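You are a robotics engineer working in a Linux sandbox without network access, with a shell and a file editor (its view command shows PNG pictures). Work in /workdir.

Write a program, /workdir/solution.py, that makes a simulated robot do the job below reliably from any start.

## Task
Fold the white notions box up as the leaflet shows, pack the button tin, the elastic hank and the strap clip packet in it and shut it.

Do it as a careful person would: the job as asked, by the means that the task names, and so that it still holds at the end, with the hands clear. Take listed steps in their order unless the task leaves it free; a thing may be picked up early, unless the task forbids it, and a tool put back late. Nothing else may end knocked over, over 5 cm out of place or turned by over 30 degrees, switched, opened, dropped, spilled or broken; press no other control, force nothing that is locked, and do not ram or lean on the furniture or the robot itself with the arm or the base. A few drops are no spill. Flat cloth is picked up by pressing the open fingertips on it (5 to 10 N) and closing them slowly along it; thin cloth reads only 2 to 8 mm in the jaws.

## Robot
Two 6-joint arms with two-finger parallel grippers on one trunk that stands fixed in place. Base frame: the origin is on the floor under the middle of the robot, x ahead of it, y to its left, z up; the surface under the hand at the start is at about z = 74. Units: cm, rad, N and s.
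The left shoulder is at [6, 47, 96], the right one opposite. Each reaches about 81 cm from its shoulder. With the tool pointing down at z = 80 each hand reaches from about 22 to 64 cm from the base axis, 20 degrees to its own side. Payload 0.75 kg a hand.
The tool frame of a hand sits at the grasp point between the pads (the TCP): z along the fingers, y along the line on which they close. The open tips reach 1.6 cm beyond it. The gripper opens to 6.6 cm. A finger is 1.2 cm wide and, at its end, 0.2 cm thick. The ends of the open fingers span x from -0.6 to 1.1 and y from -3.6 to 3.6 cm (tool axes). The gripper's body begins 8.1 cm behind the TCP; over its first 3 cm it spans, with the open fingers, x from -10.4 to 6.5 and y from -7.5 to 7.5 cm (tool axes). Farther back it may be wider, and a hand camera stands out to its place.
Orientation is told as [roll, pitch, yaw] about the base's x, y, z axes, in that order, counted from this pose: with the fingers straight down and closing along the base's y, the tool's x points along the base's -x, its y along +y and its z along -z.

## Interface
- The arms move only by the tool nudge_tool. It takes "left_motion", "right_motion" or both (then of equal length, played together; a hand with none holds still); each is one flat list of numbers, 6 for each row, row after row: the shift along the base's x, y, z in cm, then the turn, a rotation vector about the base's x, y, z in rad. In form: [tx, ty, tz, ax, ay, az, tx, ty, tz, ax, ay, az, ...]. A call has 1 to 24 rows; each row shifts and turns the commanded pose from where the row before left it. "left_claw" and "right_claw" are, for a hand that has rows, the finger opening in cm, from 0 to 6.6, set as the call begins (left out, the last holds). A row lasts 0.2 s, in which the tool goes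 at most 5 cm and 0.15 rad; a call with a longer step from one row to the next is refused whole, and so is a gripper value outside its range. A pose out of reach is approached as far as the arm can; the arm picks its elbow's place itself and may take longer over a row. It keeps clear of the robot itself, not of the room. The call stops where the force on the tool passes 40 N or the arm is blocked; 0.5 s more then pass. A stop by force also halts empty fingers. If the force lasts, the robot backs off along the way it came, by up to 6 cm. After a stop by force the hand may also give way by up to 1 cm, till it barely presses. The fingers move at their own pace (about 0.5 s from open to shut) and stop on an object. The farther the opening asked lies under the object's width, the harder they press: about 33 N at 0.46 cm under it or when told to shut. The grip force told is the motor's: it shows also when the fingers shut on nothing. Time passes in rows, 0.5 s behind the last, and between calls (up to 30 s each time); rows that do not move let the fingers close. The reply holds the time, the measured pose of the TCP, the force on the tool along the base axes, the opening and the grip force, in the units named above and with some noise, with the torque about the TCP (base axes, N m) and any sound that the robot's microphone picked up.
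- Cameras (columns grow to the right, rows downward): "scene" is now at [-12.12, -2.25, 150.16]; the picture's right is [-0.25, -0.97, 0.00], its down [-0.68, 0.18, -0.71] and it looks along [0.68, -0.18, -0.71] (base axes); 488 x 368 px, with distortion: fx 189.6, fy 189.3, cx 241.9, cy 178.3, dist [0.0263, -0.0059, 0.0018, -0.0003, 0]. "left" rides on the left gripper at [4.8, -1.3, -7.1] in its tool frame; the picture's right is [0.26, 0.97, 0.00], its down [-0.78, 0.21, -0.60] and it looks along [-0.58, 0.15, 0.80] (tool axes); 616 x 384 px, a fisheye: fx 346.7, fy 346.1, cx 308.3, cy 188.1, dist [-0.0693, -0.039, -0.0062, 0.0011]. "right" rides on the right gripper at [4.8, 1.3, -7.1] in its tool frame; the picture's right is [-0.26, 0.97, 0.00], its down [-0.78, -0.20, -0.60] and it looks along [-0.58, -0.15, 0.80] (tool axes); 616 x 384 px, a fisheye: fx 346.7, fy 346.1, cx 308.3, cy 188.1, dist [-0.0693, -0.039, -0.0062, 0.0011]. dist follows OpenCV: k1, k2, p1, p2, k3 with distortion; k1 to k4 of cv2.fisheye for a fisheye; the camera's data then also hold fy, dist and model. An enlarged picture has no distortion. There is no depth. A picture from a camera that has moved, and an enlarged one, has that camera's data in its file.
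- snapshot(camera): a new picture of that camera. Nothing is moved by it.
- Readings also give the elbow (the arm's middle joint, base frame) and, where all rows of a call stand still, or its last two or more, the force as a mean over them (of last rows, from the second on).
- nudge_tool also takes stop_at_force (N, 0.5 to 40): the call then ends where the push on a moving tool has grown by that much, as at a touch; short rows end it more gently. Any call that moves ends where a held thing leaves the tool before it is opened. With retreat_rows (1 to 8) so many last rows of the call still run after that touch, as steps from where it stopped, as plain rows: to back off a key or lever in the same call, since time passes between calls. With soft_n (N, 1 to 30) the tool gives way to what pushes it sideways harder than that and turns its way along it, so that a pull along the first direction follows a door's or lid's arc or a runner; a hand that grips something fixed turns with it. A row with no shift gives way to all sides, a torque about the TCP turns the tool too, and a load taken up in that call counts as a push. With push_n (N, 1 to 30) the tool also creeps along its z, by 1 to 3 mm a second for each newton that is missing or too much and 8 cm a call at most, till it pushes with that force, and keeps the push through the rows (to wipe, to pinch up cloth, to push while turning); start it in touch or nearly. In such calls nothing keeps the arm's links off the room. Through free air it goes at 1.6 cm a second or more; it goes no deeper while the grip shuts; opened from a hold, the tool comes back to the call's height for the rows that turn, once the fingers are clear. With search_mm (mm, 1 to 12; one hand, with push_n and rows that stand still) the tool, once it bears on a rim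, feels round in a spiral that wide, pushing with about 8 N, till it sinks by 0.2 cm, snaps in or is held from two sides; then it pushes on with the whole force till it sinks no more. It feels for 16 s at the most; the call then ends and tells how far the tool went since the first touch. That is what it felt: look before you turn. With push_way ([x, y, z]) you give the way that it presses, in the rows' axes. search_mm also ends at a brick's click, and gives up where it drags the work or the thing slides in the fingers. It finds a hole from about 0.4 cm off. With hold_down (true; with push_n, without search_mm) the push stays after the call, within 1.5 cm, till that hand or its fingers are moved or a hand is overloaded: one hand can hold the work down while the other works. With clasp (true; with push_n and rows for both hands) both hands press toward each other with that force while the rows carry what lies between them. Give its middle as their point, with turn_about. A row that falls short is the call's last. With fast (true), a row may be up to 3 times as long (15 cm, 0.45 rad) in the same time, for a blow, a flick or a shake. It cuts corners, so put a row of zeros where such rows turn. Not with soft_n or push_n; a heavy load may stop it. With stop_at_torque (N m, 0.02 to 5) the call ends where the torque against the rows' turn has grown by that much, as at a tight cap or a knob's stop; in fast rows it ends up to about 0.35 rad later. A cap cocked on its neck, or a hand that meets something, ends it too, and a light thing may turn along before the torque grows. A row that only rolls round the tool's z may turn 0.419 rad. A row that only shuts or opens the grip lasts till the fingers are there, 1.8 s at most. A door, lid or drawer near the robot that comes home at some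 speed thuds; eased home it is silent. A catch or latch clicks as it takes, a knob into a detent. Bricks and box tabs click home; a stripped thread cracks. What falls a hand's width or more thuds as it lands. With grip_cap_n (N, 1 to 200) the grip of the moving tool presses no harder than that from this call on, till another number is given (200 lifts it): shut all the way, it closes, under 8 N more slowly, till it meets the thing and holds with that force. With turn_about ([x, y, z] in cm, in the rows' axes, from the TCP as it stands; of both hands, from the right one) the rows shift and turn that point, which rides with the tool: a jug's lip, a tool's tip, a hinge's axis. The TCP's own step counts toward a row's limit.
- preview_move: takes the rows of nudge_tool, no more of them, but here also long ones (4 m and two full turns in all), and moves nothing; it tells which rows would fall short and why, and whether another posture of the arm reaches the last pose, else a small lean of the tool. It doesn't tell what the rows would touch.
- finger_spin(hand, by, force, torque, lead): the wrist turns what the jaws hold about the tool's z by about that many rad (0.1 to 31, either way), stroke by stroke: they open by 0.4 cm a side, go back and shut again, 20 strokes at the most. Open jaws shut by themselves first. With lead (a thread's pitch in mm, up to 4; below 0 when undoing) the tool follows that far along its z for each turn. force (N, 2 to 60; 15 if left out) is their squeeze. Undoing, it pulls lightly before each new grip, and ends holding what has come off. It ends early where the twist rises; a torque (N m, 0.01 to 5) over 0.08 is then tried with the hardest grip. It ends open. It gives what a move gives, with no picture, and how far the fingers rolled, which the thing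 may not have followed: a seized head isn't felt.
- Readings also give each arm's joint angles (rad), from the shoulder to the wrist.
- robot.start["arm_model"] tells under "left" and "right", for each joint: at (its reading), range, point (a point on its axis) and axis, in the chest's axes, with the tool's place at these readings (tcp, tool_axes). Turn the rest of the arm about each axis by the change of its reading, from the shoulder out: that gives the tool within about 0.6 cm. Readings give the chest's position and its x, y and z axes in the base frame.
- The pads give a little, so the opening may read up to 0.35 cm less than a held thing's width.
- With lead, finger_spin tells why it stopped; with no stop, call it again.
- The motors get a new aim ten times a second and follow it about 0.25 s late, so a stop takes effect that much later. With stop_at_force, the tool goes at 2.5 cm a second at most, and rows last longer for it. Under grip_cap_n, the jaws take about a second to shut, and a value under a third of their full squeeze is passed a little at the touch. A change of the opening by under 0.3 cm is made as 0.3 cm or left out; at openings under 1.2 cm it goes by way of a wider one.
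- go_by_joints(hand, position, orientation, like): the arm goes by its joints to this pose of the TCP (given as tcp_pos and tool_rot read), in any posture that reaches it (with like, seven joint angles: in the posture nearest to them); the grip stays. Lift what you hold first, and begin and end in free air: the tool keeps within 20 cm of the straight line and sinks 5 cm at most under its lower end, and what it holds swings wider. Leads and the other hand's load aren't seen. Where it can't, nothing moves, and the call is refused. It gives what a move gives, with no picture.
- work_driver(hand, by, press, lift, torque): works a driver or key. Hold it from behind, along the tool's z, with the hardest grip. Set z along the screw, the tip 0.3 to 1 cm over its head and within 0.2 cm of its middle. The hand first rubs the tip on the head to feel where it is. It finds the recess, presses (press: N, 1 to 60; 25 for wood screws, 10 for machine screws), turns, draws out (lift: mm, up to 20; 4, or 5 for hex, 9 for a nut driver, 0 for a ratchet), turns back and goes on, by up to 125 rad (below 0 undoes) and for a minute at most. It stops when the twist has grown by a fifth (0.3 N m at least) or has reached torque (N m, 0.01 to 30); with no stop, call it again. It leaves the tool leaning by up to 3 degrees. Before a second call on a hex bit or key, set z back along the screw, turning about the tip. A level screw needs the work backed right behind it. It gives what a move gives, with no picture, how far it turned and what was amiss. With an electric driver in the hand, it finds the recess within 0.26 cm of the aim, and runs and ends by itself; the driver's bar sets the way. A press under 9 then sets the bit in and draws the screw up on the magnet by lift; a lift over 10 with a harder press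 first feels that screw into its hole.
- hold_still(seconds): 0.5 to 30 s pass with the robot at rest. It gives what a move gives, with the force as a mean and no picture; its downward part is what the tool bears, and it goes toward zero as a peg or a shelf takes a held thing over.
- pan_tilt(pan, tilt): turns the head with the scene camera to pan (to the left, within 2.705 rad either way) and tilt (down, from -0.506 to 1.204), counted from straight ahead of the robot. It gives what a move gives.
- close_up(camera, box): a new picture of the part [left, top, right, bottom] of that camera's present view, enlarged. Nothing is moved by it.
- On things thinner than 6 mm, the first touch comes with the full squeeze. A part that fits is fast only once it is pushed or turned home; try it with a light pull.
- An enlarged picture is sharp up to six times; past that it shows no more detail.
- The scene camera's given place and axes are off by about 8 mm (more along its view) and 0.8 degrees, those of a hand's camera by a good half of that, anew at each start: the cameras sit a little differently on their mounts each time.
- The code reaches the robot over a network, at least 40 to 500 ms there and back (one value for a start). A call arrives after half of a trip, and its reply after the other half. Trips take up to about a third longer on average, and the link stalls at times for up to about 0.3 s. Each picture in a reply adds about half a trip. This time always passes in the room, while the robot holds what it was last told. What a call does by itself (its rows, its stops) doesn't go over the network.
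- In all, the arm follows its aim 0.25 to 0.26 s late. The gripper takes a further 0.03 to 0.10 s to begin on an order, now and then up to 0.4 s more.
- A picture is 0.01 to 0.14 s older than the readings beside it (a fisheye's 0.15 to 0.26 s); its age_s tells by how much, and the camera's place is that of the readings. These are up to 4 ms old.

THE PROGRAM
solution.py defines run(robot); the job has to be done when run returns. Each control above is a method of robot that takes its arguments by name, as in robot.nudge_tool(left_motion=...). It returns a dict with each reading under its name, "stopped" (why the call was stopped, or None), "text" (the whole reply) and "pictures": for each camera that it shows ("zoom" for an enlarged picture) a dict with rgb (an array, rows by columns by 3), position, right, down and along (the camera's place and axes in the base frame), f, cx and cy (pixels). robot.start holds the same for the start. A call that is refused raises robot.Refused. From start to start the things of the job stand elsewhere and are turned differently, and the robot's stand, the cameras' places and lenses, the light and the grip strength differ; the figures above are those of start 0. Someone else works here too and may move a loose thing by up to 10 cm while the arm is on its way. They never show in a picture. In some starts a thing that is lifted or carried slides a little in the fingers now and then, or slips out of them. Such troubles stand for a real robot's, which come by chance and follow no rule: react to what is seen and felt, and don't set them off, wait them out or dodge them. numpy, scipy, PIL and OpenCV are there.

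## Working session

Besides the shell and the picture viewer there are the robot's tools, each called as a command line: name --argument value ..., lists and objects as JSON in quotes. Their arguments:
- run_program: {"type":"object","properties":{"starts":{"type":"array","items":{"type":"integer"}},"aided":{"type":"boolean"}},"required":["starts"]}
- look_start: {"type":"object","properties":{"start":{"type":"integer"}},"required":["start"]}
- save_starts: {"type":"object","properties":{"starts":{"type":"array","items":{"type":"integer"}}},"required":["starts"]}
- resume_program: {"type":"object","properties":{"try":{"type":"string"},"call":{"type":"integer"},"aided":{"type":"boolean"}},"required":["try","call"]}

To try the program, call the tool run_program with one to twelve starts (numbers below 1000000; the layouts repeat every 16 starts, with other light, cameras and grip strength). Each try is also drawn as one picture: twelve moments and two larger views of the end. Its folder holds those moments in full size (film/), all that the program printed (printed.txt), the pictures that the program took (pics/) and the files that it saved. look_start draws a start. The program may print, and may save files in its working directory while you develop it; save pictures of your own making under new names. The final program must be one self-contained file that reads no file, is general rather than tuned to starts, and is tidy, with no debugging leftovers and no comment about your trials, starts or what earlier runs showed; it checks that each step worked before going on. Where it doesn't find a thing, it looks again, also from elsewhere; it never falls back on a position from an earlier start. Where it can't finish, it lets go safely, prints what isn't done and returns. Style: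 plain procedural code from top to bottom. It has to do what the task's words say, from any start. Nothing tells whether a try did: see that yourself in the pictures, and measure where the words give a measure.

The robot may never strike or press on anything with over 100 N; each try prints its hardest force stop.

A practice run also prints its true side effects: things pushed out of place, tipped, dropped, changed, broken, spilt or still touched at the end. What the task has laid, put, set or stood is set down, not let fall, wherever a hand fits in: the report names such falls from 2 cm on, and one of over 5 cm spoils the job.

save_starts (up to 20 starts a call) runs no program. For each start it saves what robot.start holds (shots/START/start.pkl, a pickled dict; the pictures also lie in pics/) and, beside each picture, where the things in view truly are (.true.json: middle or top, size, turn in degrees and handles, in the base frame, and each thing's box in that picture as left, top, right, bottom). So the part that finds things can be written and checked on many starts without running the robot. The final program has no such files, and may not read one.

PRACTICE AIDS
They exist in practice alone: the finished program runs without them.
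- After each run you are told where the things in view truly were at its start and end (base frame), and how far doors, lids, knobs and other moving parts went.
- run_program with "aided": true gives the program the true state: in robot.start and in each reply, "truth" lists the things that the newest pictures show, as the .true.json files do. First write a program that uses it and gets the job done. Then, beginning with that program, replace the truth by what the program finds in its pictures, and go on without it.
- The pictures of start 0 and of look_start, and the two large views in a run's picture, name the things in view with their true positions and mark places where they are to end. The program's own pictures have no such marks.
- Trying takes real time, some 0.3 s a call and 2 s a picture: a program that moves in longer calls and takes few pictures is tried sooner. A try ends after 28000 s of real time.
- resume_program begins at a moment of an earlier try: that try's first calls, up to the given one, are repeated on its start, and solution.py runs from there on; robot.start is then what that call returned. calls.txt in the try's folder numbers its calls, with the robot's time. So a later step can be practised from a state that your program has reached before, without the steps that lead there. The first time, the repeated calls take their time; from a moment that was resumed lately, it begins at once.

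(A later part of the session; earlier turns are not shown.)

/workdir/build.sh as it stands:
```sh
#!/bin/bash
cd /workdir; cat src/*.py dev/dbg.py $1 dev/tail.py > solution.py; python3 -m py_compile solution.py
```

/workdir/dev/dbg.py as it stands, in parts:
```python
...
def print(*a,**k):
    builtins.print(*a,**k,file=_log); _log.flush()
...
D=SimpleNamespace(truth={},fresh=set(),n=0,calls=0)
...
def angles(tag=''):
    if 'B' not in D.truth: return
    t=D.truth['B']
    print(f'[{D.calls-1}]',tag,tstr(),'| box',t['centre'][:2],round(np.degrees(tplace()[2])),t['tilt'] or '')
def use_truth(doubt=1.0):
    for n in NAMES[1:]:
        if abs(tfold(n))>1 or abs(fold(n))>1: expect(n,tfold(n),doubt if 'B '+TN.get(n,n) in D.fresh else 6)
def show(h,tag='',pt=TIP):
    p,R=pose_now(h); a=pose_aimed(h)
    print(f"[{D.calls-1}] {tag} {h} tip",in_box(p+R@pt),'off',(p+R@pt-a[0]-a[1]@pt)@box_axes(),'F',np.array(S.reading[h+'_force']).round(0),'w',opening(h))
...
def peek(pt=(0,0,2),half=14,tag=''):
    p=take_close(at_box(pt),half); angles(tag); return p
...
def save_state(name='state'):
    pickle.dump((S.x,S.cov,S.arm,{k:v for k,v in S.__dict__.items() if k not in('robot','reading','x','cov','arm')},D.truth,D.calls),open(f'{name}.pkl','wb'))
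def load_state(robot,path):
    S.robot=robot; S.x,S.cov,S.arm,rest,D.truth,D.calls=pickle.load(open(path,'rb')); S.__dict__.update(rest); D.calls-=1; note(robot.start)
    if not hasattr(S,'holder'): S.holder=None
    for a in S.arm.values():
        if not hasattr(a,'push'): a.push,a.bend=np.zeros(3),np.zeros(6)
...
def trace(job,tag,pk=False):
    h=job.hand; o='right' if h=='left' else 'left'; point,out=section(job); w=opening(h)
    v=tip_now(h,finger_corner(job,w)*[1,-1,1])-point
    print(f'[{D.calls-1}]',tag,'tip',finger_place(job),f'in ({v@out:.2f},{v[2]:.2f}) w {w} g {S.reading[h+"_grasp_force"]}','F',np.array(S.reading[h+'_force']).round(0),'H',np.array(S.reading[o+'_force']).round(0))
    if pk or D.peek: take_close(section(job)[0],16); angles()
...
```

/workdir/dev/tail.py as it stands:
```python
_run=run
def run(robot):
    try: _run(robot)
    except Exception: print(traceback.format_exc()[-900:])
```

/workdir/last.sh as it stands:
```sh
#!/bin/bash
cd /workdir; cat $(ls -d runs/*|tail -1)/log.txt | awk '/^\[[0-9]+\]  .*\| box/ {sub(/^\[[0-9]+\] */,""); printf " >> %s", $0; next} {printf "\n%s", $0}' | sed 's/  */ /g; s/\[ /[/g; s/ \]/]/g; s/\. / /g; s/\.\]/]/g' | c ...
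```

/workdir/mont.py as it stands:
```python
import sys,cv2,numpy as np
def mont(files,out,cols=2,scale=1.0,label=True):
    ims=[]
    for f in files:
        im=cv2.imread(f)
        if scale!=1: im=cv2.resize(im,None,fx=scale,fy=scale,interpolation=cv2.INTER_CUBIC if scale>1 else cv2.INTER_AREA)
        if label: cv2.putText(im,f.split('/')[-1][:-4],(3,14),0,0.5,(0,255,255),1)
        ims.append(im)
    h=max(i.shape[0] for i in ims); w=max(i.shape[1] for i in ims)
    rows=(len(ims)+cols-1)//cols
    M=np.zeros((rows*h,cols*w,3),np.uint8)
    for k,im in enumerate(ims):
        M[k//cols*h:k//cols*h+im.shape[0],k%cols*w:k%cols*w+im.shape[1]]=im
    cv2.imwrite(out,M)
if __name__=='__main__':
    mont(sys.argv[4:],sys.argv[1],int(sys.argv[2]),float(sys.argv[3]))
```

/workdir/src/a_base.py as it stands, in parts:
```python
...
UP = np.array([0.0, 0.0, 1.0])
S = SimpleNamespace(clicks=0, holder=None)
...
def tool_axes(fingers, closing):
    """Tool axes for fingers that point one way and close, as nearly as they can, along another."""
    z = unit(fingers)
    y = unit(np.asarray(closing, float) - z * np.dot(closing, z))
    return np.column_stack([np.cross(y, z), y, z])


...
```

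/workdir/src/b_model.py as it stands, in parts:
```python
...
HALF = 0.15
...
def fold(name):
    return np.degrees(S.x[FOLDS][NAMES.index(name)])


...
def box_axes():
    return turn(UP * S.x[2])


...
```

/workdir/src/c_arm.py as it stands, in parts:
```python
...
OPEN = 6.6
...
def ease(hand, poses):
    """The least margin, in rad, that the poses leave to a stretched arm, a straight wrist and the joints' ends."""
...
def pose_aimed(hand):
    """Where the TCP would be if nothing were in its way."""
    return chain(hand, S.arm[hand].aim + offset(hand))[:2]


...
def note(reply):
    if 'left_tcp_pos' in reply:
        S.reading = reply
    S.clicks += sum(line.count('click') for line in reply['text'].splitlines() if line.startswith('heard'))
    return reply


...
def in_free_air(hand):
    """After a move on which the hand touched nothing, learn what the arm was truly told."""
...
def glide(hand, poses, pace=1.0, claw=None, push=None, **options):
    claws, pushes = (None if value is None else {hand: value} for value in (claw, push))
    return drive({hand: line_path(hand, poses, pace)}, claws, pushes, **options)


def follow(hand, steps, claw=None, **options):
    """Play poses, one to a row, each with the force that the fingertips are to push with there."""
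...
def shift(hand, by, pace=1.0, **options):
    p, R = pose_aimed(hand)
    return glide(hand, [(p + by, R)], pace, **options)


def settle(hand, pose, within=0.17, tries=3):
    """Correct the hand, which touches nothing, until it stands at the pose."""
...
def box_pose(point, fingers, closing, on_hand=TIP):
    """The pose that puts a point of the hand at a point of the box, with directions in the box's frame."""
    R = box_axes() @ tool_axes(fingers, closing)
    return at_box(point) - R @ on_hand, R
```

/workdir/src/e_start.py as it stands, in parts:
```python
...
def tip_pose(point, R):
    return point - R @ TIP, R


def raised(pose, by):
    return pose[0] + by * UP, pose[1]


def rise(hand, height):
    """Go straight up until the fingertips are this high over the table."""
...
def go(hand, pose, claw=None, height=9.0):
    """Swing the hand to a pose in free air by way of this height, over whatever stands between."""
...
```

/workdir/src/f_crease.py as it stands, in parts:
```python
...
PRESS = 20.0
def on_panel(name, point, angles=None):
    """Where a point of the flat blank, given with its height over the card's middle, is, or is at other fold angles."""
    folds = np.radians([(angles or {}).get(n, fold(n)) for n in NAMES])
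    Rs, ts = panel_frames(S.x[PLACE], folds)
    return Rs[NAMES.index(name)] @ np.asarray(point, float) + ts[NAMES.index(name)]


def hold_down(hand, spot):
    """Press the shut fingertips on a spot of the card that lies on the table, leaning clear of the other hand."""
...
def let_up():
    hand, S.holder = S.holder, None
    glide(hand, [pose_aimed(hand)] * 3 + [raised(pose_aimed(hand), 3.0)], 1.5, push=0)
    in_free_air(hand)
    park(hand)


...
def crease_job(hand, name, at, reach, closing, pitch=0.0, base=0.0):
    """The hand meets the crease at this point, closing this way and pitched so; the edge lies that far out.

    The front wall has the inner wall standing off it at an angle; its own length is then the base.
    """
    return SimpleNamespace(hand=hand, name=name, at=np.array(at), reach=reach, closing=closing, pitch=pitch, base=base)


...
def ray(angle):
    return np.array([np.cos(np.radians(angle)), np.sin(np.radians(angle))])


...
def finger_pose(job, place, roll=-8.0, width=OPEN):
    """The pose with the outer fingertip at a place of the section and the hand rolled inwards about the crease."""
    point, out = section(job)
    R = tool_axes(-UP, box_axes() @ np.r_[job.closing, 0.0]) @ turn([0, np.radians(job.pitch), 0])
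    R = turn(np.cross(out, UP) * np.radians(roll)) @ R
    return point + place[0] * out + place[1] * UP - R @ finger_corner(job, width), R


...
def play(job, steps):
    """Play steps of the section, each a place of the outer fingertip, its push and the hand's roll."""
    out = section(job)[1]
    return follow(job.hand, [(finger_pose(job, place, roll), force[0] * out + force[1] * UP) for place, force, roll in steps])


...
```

View /workdir/tmp/m.png

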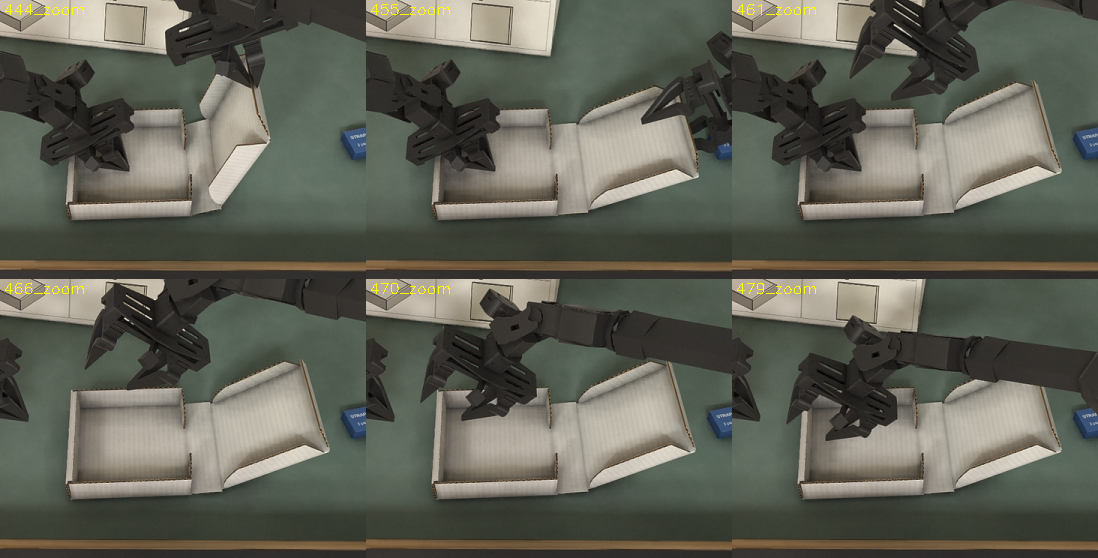

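```bash
cd /workdir && cat > src/j_lid.py <<'E'
# ---------------------------------------------------------------- the lid

LID = crease_job('right', 'back wall', (0, -8.68), 20.6, (0, 1))


def lid_angles(steep):
    """How the two creases share the lid's turn from the table; the back wall's gives way first."""
    wall = min(90.0, max(0.6 * steep, steep - 8))
    return {'back wall': wall, 'lid': steep - wall}


def wing_pose(angles):
    """The pose with the near wing between the fingertips."""
    lean = np.radians(np.interp(sum(angles.values()), [0, 80], [-5, 25]))
    R = box_axes() @ tool_axes([0, -np.sin(lean), -np.cos(lean)], [1, 0, 0])
    return tip_pose(on_panel('near wing', [-9.5, -19.5, 0], angles), R)


def raise_back_wall(goal):
    """Lift the lid by a wing, near its crease, so that the back wall is what folds."""
    start = {name: fold(name) for name in ('back wall', 'lid')}
    pose = wing_pose(start)
    go('right', raised(pose, 3.0), 3.0)
    settle('right', raised(pose, 3.0), 0.25)
    glide('right', [pose], 1.0)
    glide('right', [pose] * 6, 1.0, 0.0, grip_cap_n=8)
    show('right', 'pinched'); peek((0, -8, 7), 26)
    way = [(wing_pose(lid_angles(steep)), min(steep / 8, 2.6) * box_axes() @ np.r_[0, ray(90 - steep)])
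           for steep in np.linspace(sum(start.values()), goal, 24)]
    stopped = follow('right', way)
    show('right', 'up'); peek((0, -8, 7), 26)
    if not stopped:
        note(S.robot.hold_still(seconds=12))
        glide('right', [wing_pose({'back wall': steep, 'lid': 0}) for steep in np.linspace(goal, 0.5 * goal, 12)], 2.0, push=0)
    show('right', 'down'); peek((0, -8, 7), 26)
    glide('right', [pose_aimed('right')] * 3, 1.0, 3.0, 0)
    shift('right', box_axes() @ [0, 3, 6], 2.0)
    in_free_air('right')


def on_lid(wall, steep, from_end):
    """A point of the lid's outer face in the section, for these slopes of the back wall and the lid."""
    return np.array([0, HALF]) + 4.3 * ray(wall) + (16.3 - from_end) * ray(steep) + HALF * ray(steep - 90)


def shut_step(steep):
    place = on_lid(lid_angles(steep)['back wall'], steep, np.interp(steep, [45, 100, 115, 180], [6.0, 6.2, 5.5, 3.5]))
    return place, 2.0 * ray(steep + 90), np.interp(steep, [40, 100, 130], [-65, -30, -30])


E
cat > dev/e37.py <<'E'
def tr(tag):
    trace(LID,tag); peek((0,-6,7),26)
def run(robot):
    load_state(robot,'/workdir/runs/059_start10/state.pkl')
    D.only=('flap','lid','BW','nwing')
    let_up()
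    hold_down('left',(0,0))
    print('ease',ease('right',[wing_pose(lid_angles(s)) for s in range(0,86,5)]))
    raise_back_wall(85)
    peek((0,-8,7),26); use_truth()
    rise('right',22)
    let_up()
    top=box_pose([0,8.45,4.7],[0,-1,-1],[0,1,0])
    go('left',raised(top,1.5),0.0); settle('left',raised(top,1.5)); glide('left',[top],.7); glide('left',[top]*4,push=-PRESS*UP); S.holder='left'
    save_state('state0'); print('saved at',D.calls-1)
    job=LID
    steep=fold('back wall')+fold('lid')
    under=on_lid(fold('back wall'),steep,6.0)+0.6*ray(steep-90)
    roll=shut_step(steep)[2]
    go('right',finger_pose(job,under+9*ray(steep-10),roll),OPEN,22)
    glide('right',[finger_pose(job,under,roll)],1.0); tr('under')
    for a,b in ((steep,70),(70,98),(98,115),(115,130),(130,150),(150,165),(165,172),(172,180),(180,183)):
        play(job,[shut_step(g) for g in np.linspace(a,b,10)[1:]]); tr(f'{b} {shut_step(b)[0]}')
    note(robot.hold_still(seconds=12)); tr('held')
    save_state('state2'); print('saved at',D.calls-1)
    for a,b in ((183,176),(176,165),(165,140)):
        play(job,[shut_step(g) for g in np.linspace(a,b,6)[1:]]); tr(f'{b} {shut_step(b)[0]}')
E
./build.sh dev/e37.py
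```

```text
(no output)
```

resume_program --try "059_start10" --call 374 --aided true

```text
start 10: the program ran to its end; ended at 830 s after 61 calls; force stops 6, the hardest at 48 N; side effects: none; picture: runs/063_start10/film.png
truly, at the start (base frame, cm): white notions box middle [40.4, 8.5, 74.1], turned 180.0 degrees; button tin middle [33.7, 36.0, 75.0], turned -88.0 degrees; white notions box inside top [40.4, 8.3, 74.3], turned 180.0 degrees; elastic hank middle [44.0, 38.2, 74.9], turned -96.0 degrees; strap clip packet middle [42.7, -33.1, 75.0], turned -77.0 degrees; white notions box inner wall middle [40.4, 24.2, 74.1], turned to 0.0 degrees (shut 90.0, open 0.0); white notions box wall top middle [40.4, 21.8, 74.1], turned to -0.0 degrees (shut 90.0, open 0.0); white notions box front wall middle [40.4, 19.3, 74.1], turned to -0.0 degrees (shut 90.0, open 0.0); white notions box right front ear middle [30.1, 19.5, 74.1], turned to -0.0 degrees (shut 90.0, open 0.0); white notions box left front ear middle [50.7, 19.5, 74.1], turned to -0.0 degrees (shut 90.0, open 0.0); white notions box right back ear middle [30.1, -2.3, 74.1], turned to 0.0 degrees (shut 90.0, open 0.0); white notions box right side middle [30.1, 8.5, 74.1], turned to 0.0 degrees (shut 90.0, open 0.0); white notions box right lid wing middle [31.0, -12.9, 74.1], turned to 0.0 degrees (shut 90.0, open 0.0); white notions box back wall middle [40.4, -2.4, 74.1], turned to -0.0 degrees (shut 90.0, open 0.0); white notions box lid middle [40.4, -12.7, 74.1], turned to 0.0 degrees (shut 90.0, open 0.0); white notions box left side middle [50.7, 8.4, 74.1], turned to 0.0 degrees (shut 90.0, open 0.0)
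truly, at the end (base frame, cm): white notions box middle [38.1, 16.6, 74.1], turned -179.0 degrees; button tin middle [33.7, 36.0, 75.0], turned -88.0 degrees; white notions box inside top [38.1, 16.4, 74.3], turned -179.0 degrees; elastic hank middle [44.0, 38.2, 74.9], turned -96.0 degrees; strap clip packet middle [42.7, -33.2, 75.0], turned -76.0 degrees; white notions box lid middle [38.3, 4.2, 85.5], turned to 35.6 degrees (shut 90.0, open 0.0); white notions box lid flap middle [38.3, 5.0, 93.4], turned to 100.3 degrees (shut 90.0, open 0.0); white notions box left side middle [46.3, 16.7, 76.3], turned to 88.9 degrees (shut 90.0, open 0.0); white notions box right lid wing middle [30.6, 5.6, 85.9], turned to 88.8 degrees (shut 90.0, open 0.0); white notions box left lid wing middle [45.6, 5.9, 85.9], turned to 103.1 degrees (shut 90.0, open 0.0); white notions box left back ear middle [44.0, 8.3, 76.3], turned to 89.0 degrees (shut 90.0, open 0.0); white notions box wall top middle [38.0, 24.9, 78.5], turned to 82.0 degrees (shut 90.0, open 0.0); white notions box inner wall middle [38.0, 24.6, 76.4], turned to 97.0 degrees (shut 90.0, open 0.0); white notions box back wall middle [38.3, 6.5, 75.8], turned to 48.1 degrees (shut 90.0, open 0.0); white notions box right side middle [29.9, 16.4, 76.3], turned to 89.5 degrees (shut 90.0, open 0.0); white notions box right back ear middle [32.5, 8.0, 76.3], turned to 86.1 degrees (shut 90.0, open 0.0)
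truly, parts that move: white notions box inner wall turns from 90 (shut) to 0 (open) degrees: 0 at the start, 0 to 97.6 on the way, 97 at the end; white notions box wall top turns from 90 (shut) to 0 (open) degrees: -0 at the start, -0 to 82 on the way, 82 at the end; white notions box front wall turns from 90 (shut) to 0 (open) degrees: -0 at the start, -0 to 90.7 on the way, 89.4 at the end; white notions box right front ear turns from 90 (shut) to 0 (open) degrees: -0 at the start, -0 to -0 on the way, -0 at the end; white notions box left front ear turns from 90 (shut) to 0 (open) degrees: -0 at the start, -0 to -0 on the way, -0 at the end; white notions box right back ear turns from 90 (shut) to 0 (open) degrees: 0 at the start, 0 to 116.6 on the way, 86.1 at the end; white notions box right side turns from 90 (shut) to 0 (open) degrees: 0 at the start, 0 to 89.9 on the way, 89.5 at the end; white notions box right lid wing turns from 90 (shut) to 0 (open) degrees: 0 at the start, 0 to 90.2 on the way, 88.8 at the end
```

```bash
cd /workdir && ./last.sh 220; cd $(ls -d runs/*|tail -1)/pics; python3 /workdir/mont.py /workdir/tmp/m.png 3 0.75 $(ls *zoom.png | tail -18 | sed -n '2p;5p;7p;9p;11p;15p')
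```

```text
ease 0.3423929050883885
[386] pinched right tip [-7.86 -19.48 1.86] off [-0.14 0.02 -0.08] F [1 0 4] w 0.33 >> nwing=84 flap=100 | box [37.9, 3.4] 2 
[388] up right tip [-7.81 -8.38 10.89] off [-0.09 0.04 -0.1] F [-7 -18 -2] w 0.28 >> BW=77 lid=4 nwing=90 flap=100 | box [37.9, 3.4] 2 
[391] down right tip [-7.84 -15.3 8.91] off [-0.12 0.15 0.12] F [8 12 -4] w 0.25 >> BW=40 lid=4 nwing=89 flap=100 | box [37.8, 3.4] 2 >> BW=34 nwing=89 flap=100 | box [37.8, 3.4] 2 
saved at 404
[408] under tip [12.43 7.85] in (9.63,13.83) w 6.6 g 0.0 F [-6 -2 4] H [3 -2 23] >> BW=34 nwing=89 flap=100 | box [37.8, 3.4] 2 1
[410] 70 [5.65 13.49] tip [5.42 13.52] in (1.01,18.43) w 6.6 g 0.1 F [-5 -6 -1] H [1 -1 24] >> BW=64 lid=4 nwing=89 flap=100 | box [37.8, 3.4] 2 1
[412] 98 [-1.26 14.48] tip [-1.27 14.48] in (-6.90,17.93) w 6.6 g 0.1 F [-8 -10 -1] H [2 -1 24] >> BW=89 lid=7 nwing=89 flap=100 | box [37.8, 3.4] 2 2
[414] 115 [-4.43 14.3] tip [-3.81 13.91] in (-9.57,17.12) w 6.6 g 0.2 F [-12 -17 2] H [-0 0 24] >> BW=91 lid=19 nwing=89 flap=107 | box [37.9, 3.5] 2 2
[416] 130 [-7.12 13.17] tip [-4.92 13.18] in (-10.78,16.26) w 6.62 g 0.2 F [-17 -32 14] H [-2 6 27] >> BW=92 lid=22 nwing=89 flap=107 | box [38.7, 4.4] 4 
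 STOP stopped in row 3 (right hand): the force on the tool passed its limit at 40 N (the readings are from after the stop); the commanded pose is now the me
[418] 150 [-10.21 10.52] tip [-5.18 13.25] in (-11.02,16.33) w 6.6 g 0.4 F [7 7 6] H [1 1 3] >> BW=91 lid=21 nwing=89 flap=108 | box [39.1, 4.9] 4 
 STOP stopped in row 3 (right hand): the force on the tool passed its limit at 48 N (the readings are from after the stop); the commanded pose is now the me
[420] 165 [-11.88 7.79] tip [-6.72 12.64] in (-12.51,15.80) w 6.6 g 0.0 F [9 11 0] H [3 2 1] >> BW=91 lid=21 nwing=89 flap=119 | box [40.8, 6.9] 2 
 STOP stopped in row 6 (right hand): the force on the tool passed its limit at 40 N (the readings are from after the stop); the commanded pose is now the me
[422] 172 [-12.41 6.35] tip [-11.43 11.8] in (-16.93,15.44) w 6.6 g 0.2 F [1 2 4] H [-0 -0 -1] >> BW=91 lid=21 nwing=89 flap=131 | box [40.4, 11.9] 1 
 STOP stopped in row 4 (right hand): the force on the tool passed its limit at 40 N (the readings are from after the stop); the commanded pose is now the me
[424] 180 [-12.8 4.6] tip [-12.31 11.87] in (-17.74,15.62) w 6.6 g 0.3 F [4 5 3] H [2 -0 -0] >> BW=91 lid=20 nwing=89 flap=131 | box [40.7, 13.0] 1 
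 STOP stopped in row 4 (right hand): the force on the tool passed its limit at 42 N (the readings are from after the stop); the commanded pose is now the me
[426] 183 [-12.79 3.93] tip [-12.77 11.59] in (-18.19,15.36) w 6.6 g 0.1 F [11 14 5] H [2 -0 -0] >> BW=91 lid=16 nwing=89 flap=134 | box [40.9, 14.1] 0 
[428] held tip [-12.69 11.61] in (-18.10,15.38) w 6.6 g 0.1 F [6 7 2] H [0 0 0] >> BW=90 lid=16 nwing=89 flap=134 | box [40.9, 14.1] 0 
saved at 429
 STOP stopped in row 4 (right hand): the force on the tool passed its limit at 40 N (the readings are from after the stop); the commanded pose is now the me
[430] 176 [-12.64 5.48] tip [-12.84 11.58] in (-18.21,15.41) w 6.6 g 0.2 F [5 5 4] H [-0 -0 -0] >> BW=91 lid=16 nwing=89 flap=134 | box [40.9, 14.2] 0 
[432] 165 [-11.88 7.79] tip [-11.68 9.84] in (-17.32,13.27) w 6.6 g 0.1 F [3 1 7] H [0 0 -0] >> BW=39 lid=71 nwing=89 flap=135 | box [38.7, 16.1] 2 
[434] 140 [-8.77 12] tip [-8.9 11.26] in (-14.65,14.50) w 6.6 g 0.0 F [12 16 -2] H [-1 -0 -0] >> BW=48 lid=36 nwing=89 flap=100 | box [38.1, 16.6] 1 
```

View /workdir/tmp/m.png

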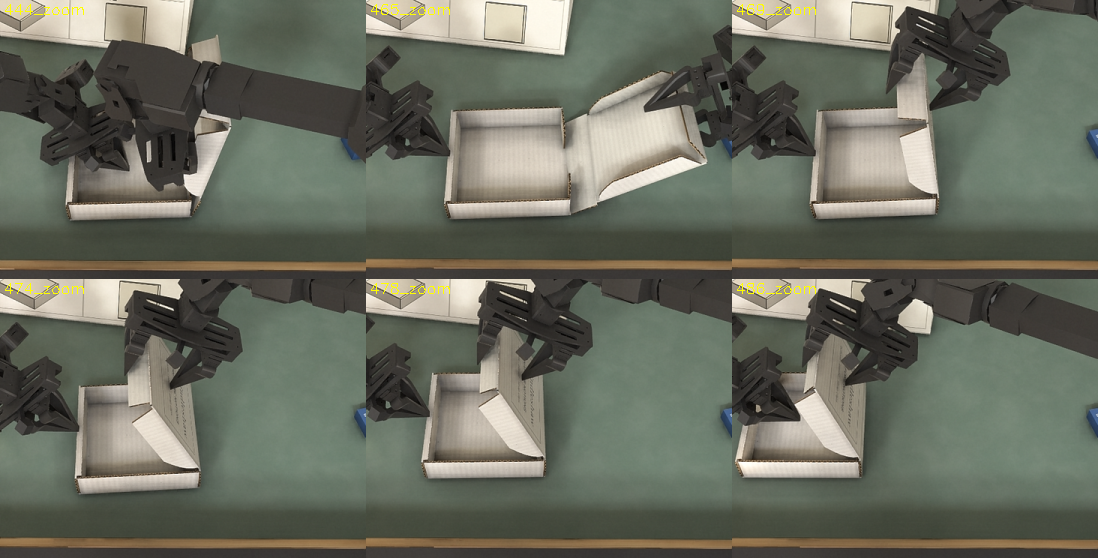

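```bash
cd /workdir; ls; ls src dev | head -100; wc -l src/*.py; ls runs | tail -5
```

```text
__pycache__
build.sh
dev
last.sh
mont.py
old
pics
runs
shots
solution.py
src
start0
tmp
dev:
an8.py
an8b.py
an8c.py
armerr.pkl
armerr.py
armfit.py
boxposes.npy
clear.py
dbg.py
e1.py
e10.py
e11.py
e12.py
e13.py
e14.py
e15.py
e16.py
e17.py
e18.py
e19.py
e2.py
e20.py
e21.py
e22.py
e23.py
e24.py
e25.py
e26.py
e27.py
e28.py
e29.py
e3.py
e30.py
e31.py
e32.py
e33.py
e34.py
e35.py
e36.py
e37.py
e4.py
e5.py
e6.py
e7.py
e8.py
e9.py
finger.pkl
fitdims.py
fitfinger.py
fitk.py
kin.py
lib.py
lib0.py
model.py
ortho.py
pinch.py
plot.py
refit.py
t1.py
t_search.py
tail.py
tips.py
vision.py

src:
a_base.py
b_model.py
c_arm.py
d_vision.py
e_start.py
f_crease.py
g_ears.py
h_front.py
j_lid.py
   69 src/a_base.py
  147 src/b_model.py
  265 src/c_arm.py
  347 src/d_vision.py
  112 src/e_start.py
  231 src/f_crease.py
   52 src/g_ears.py
   89 src/h_front.py
   50 src/j_lid.py
 1362 total
059_start10
060_start10
061_start10
062_start10
063_start10
```

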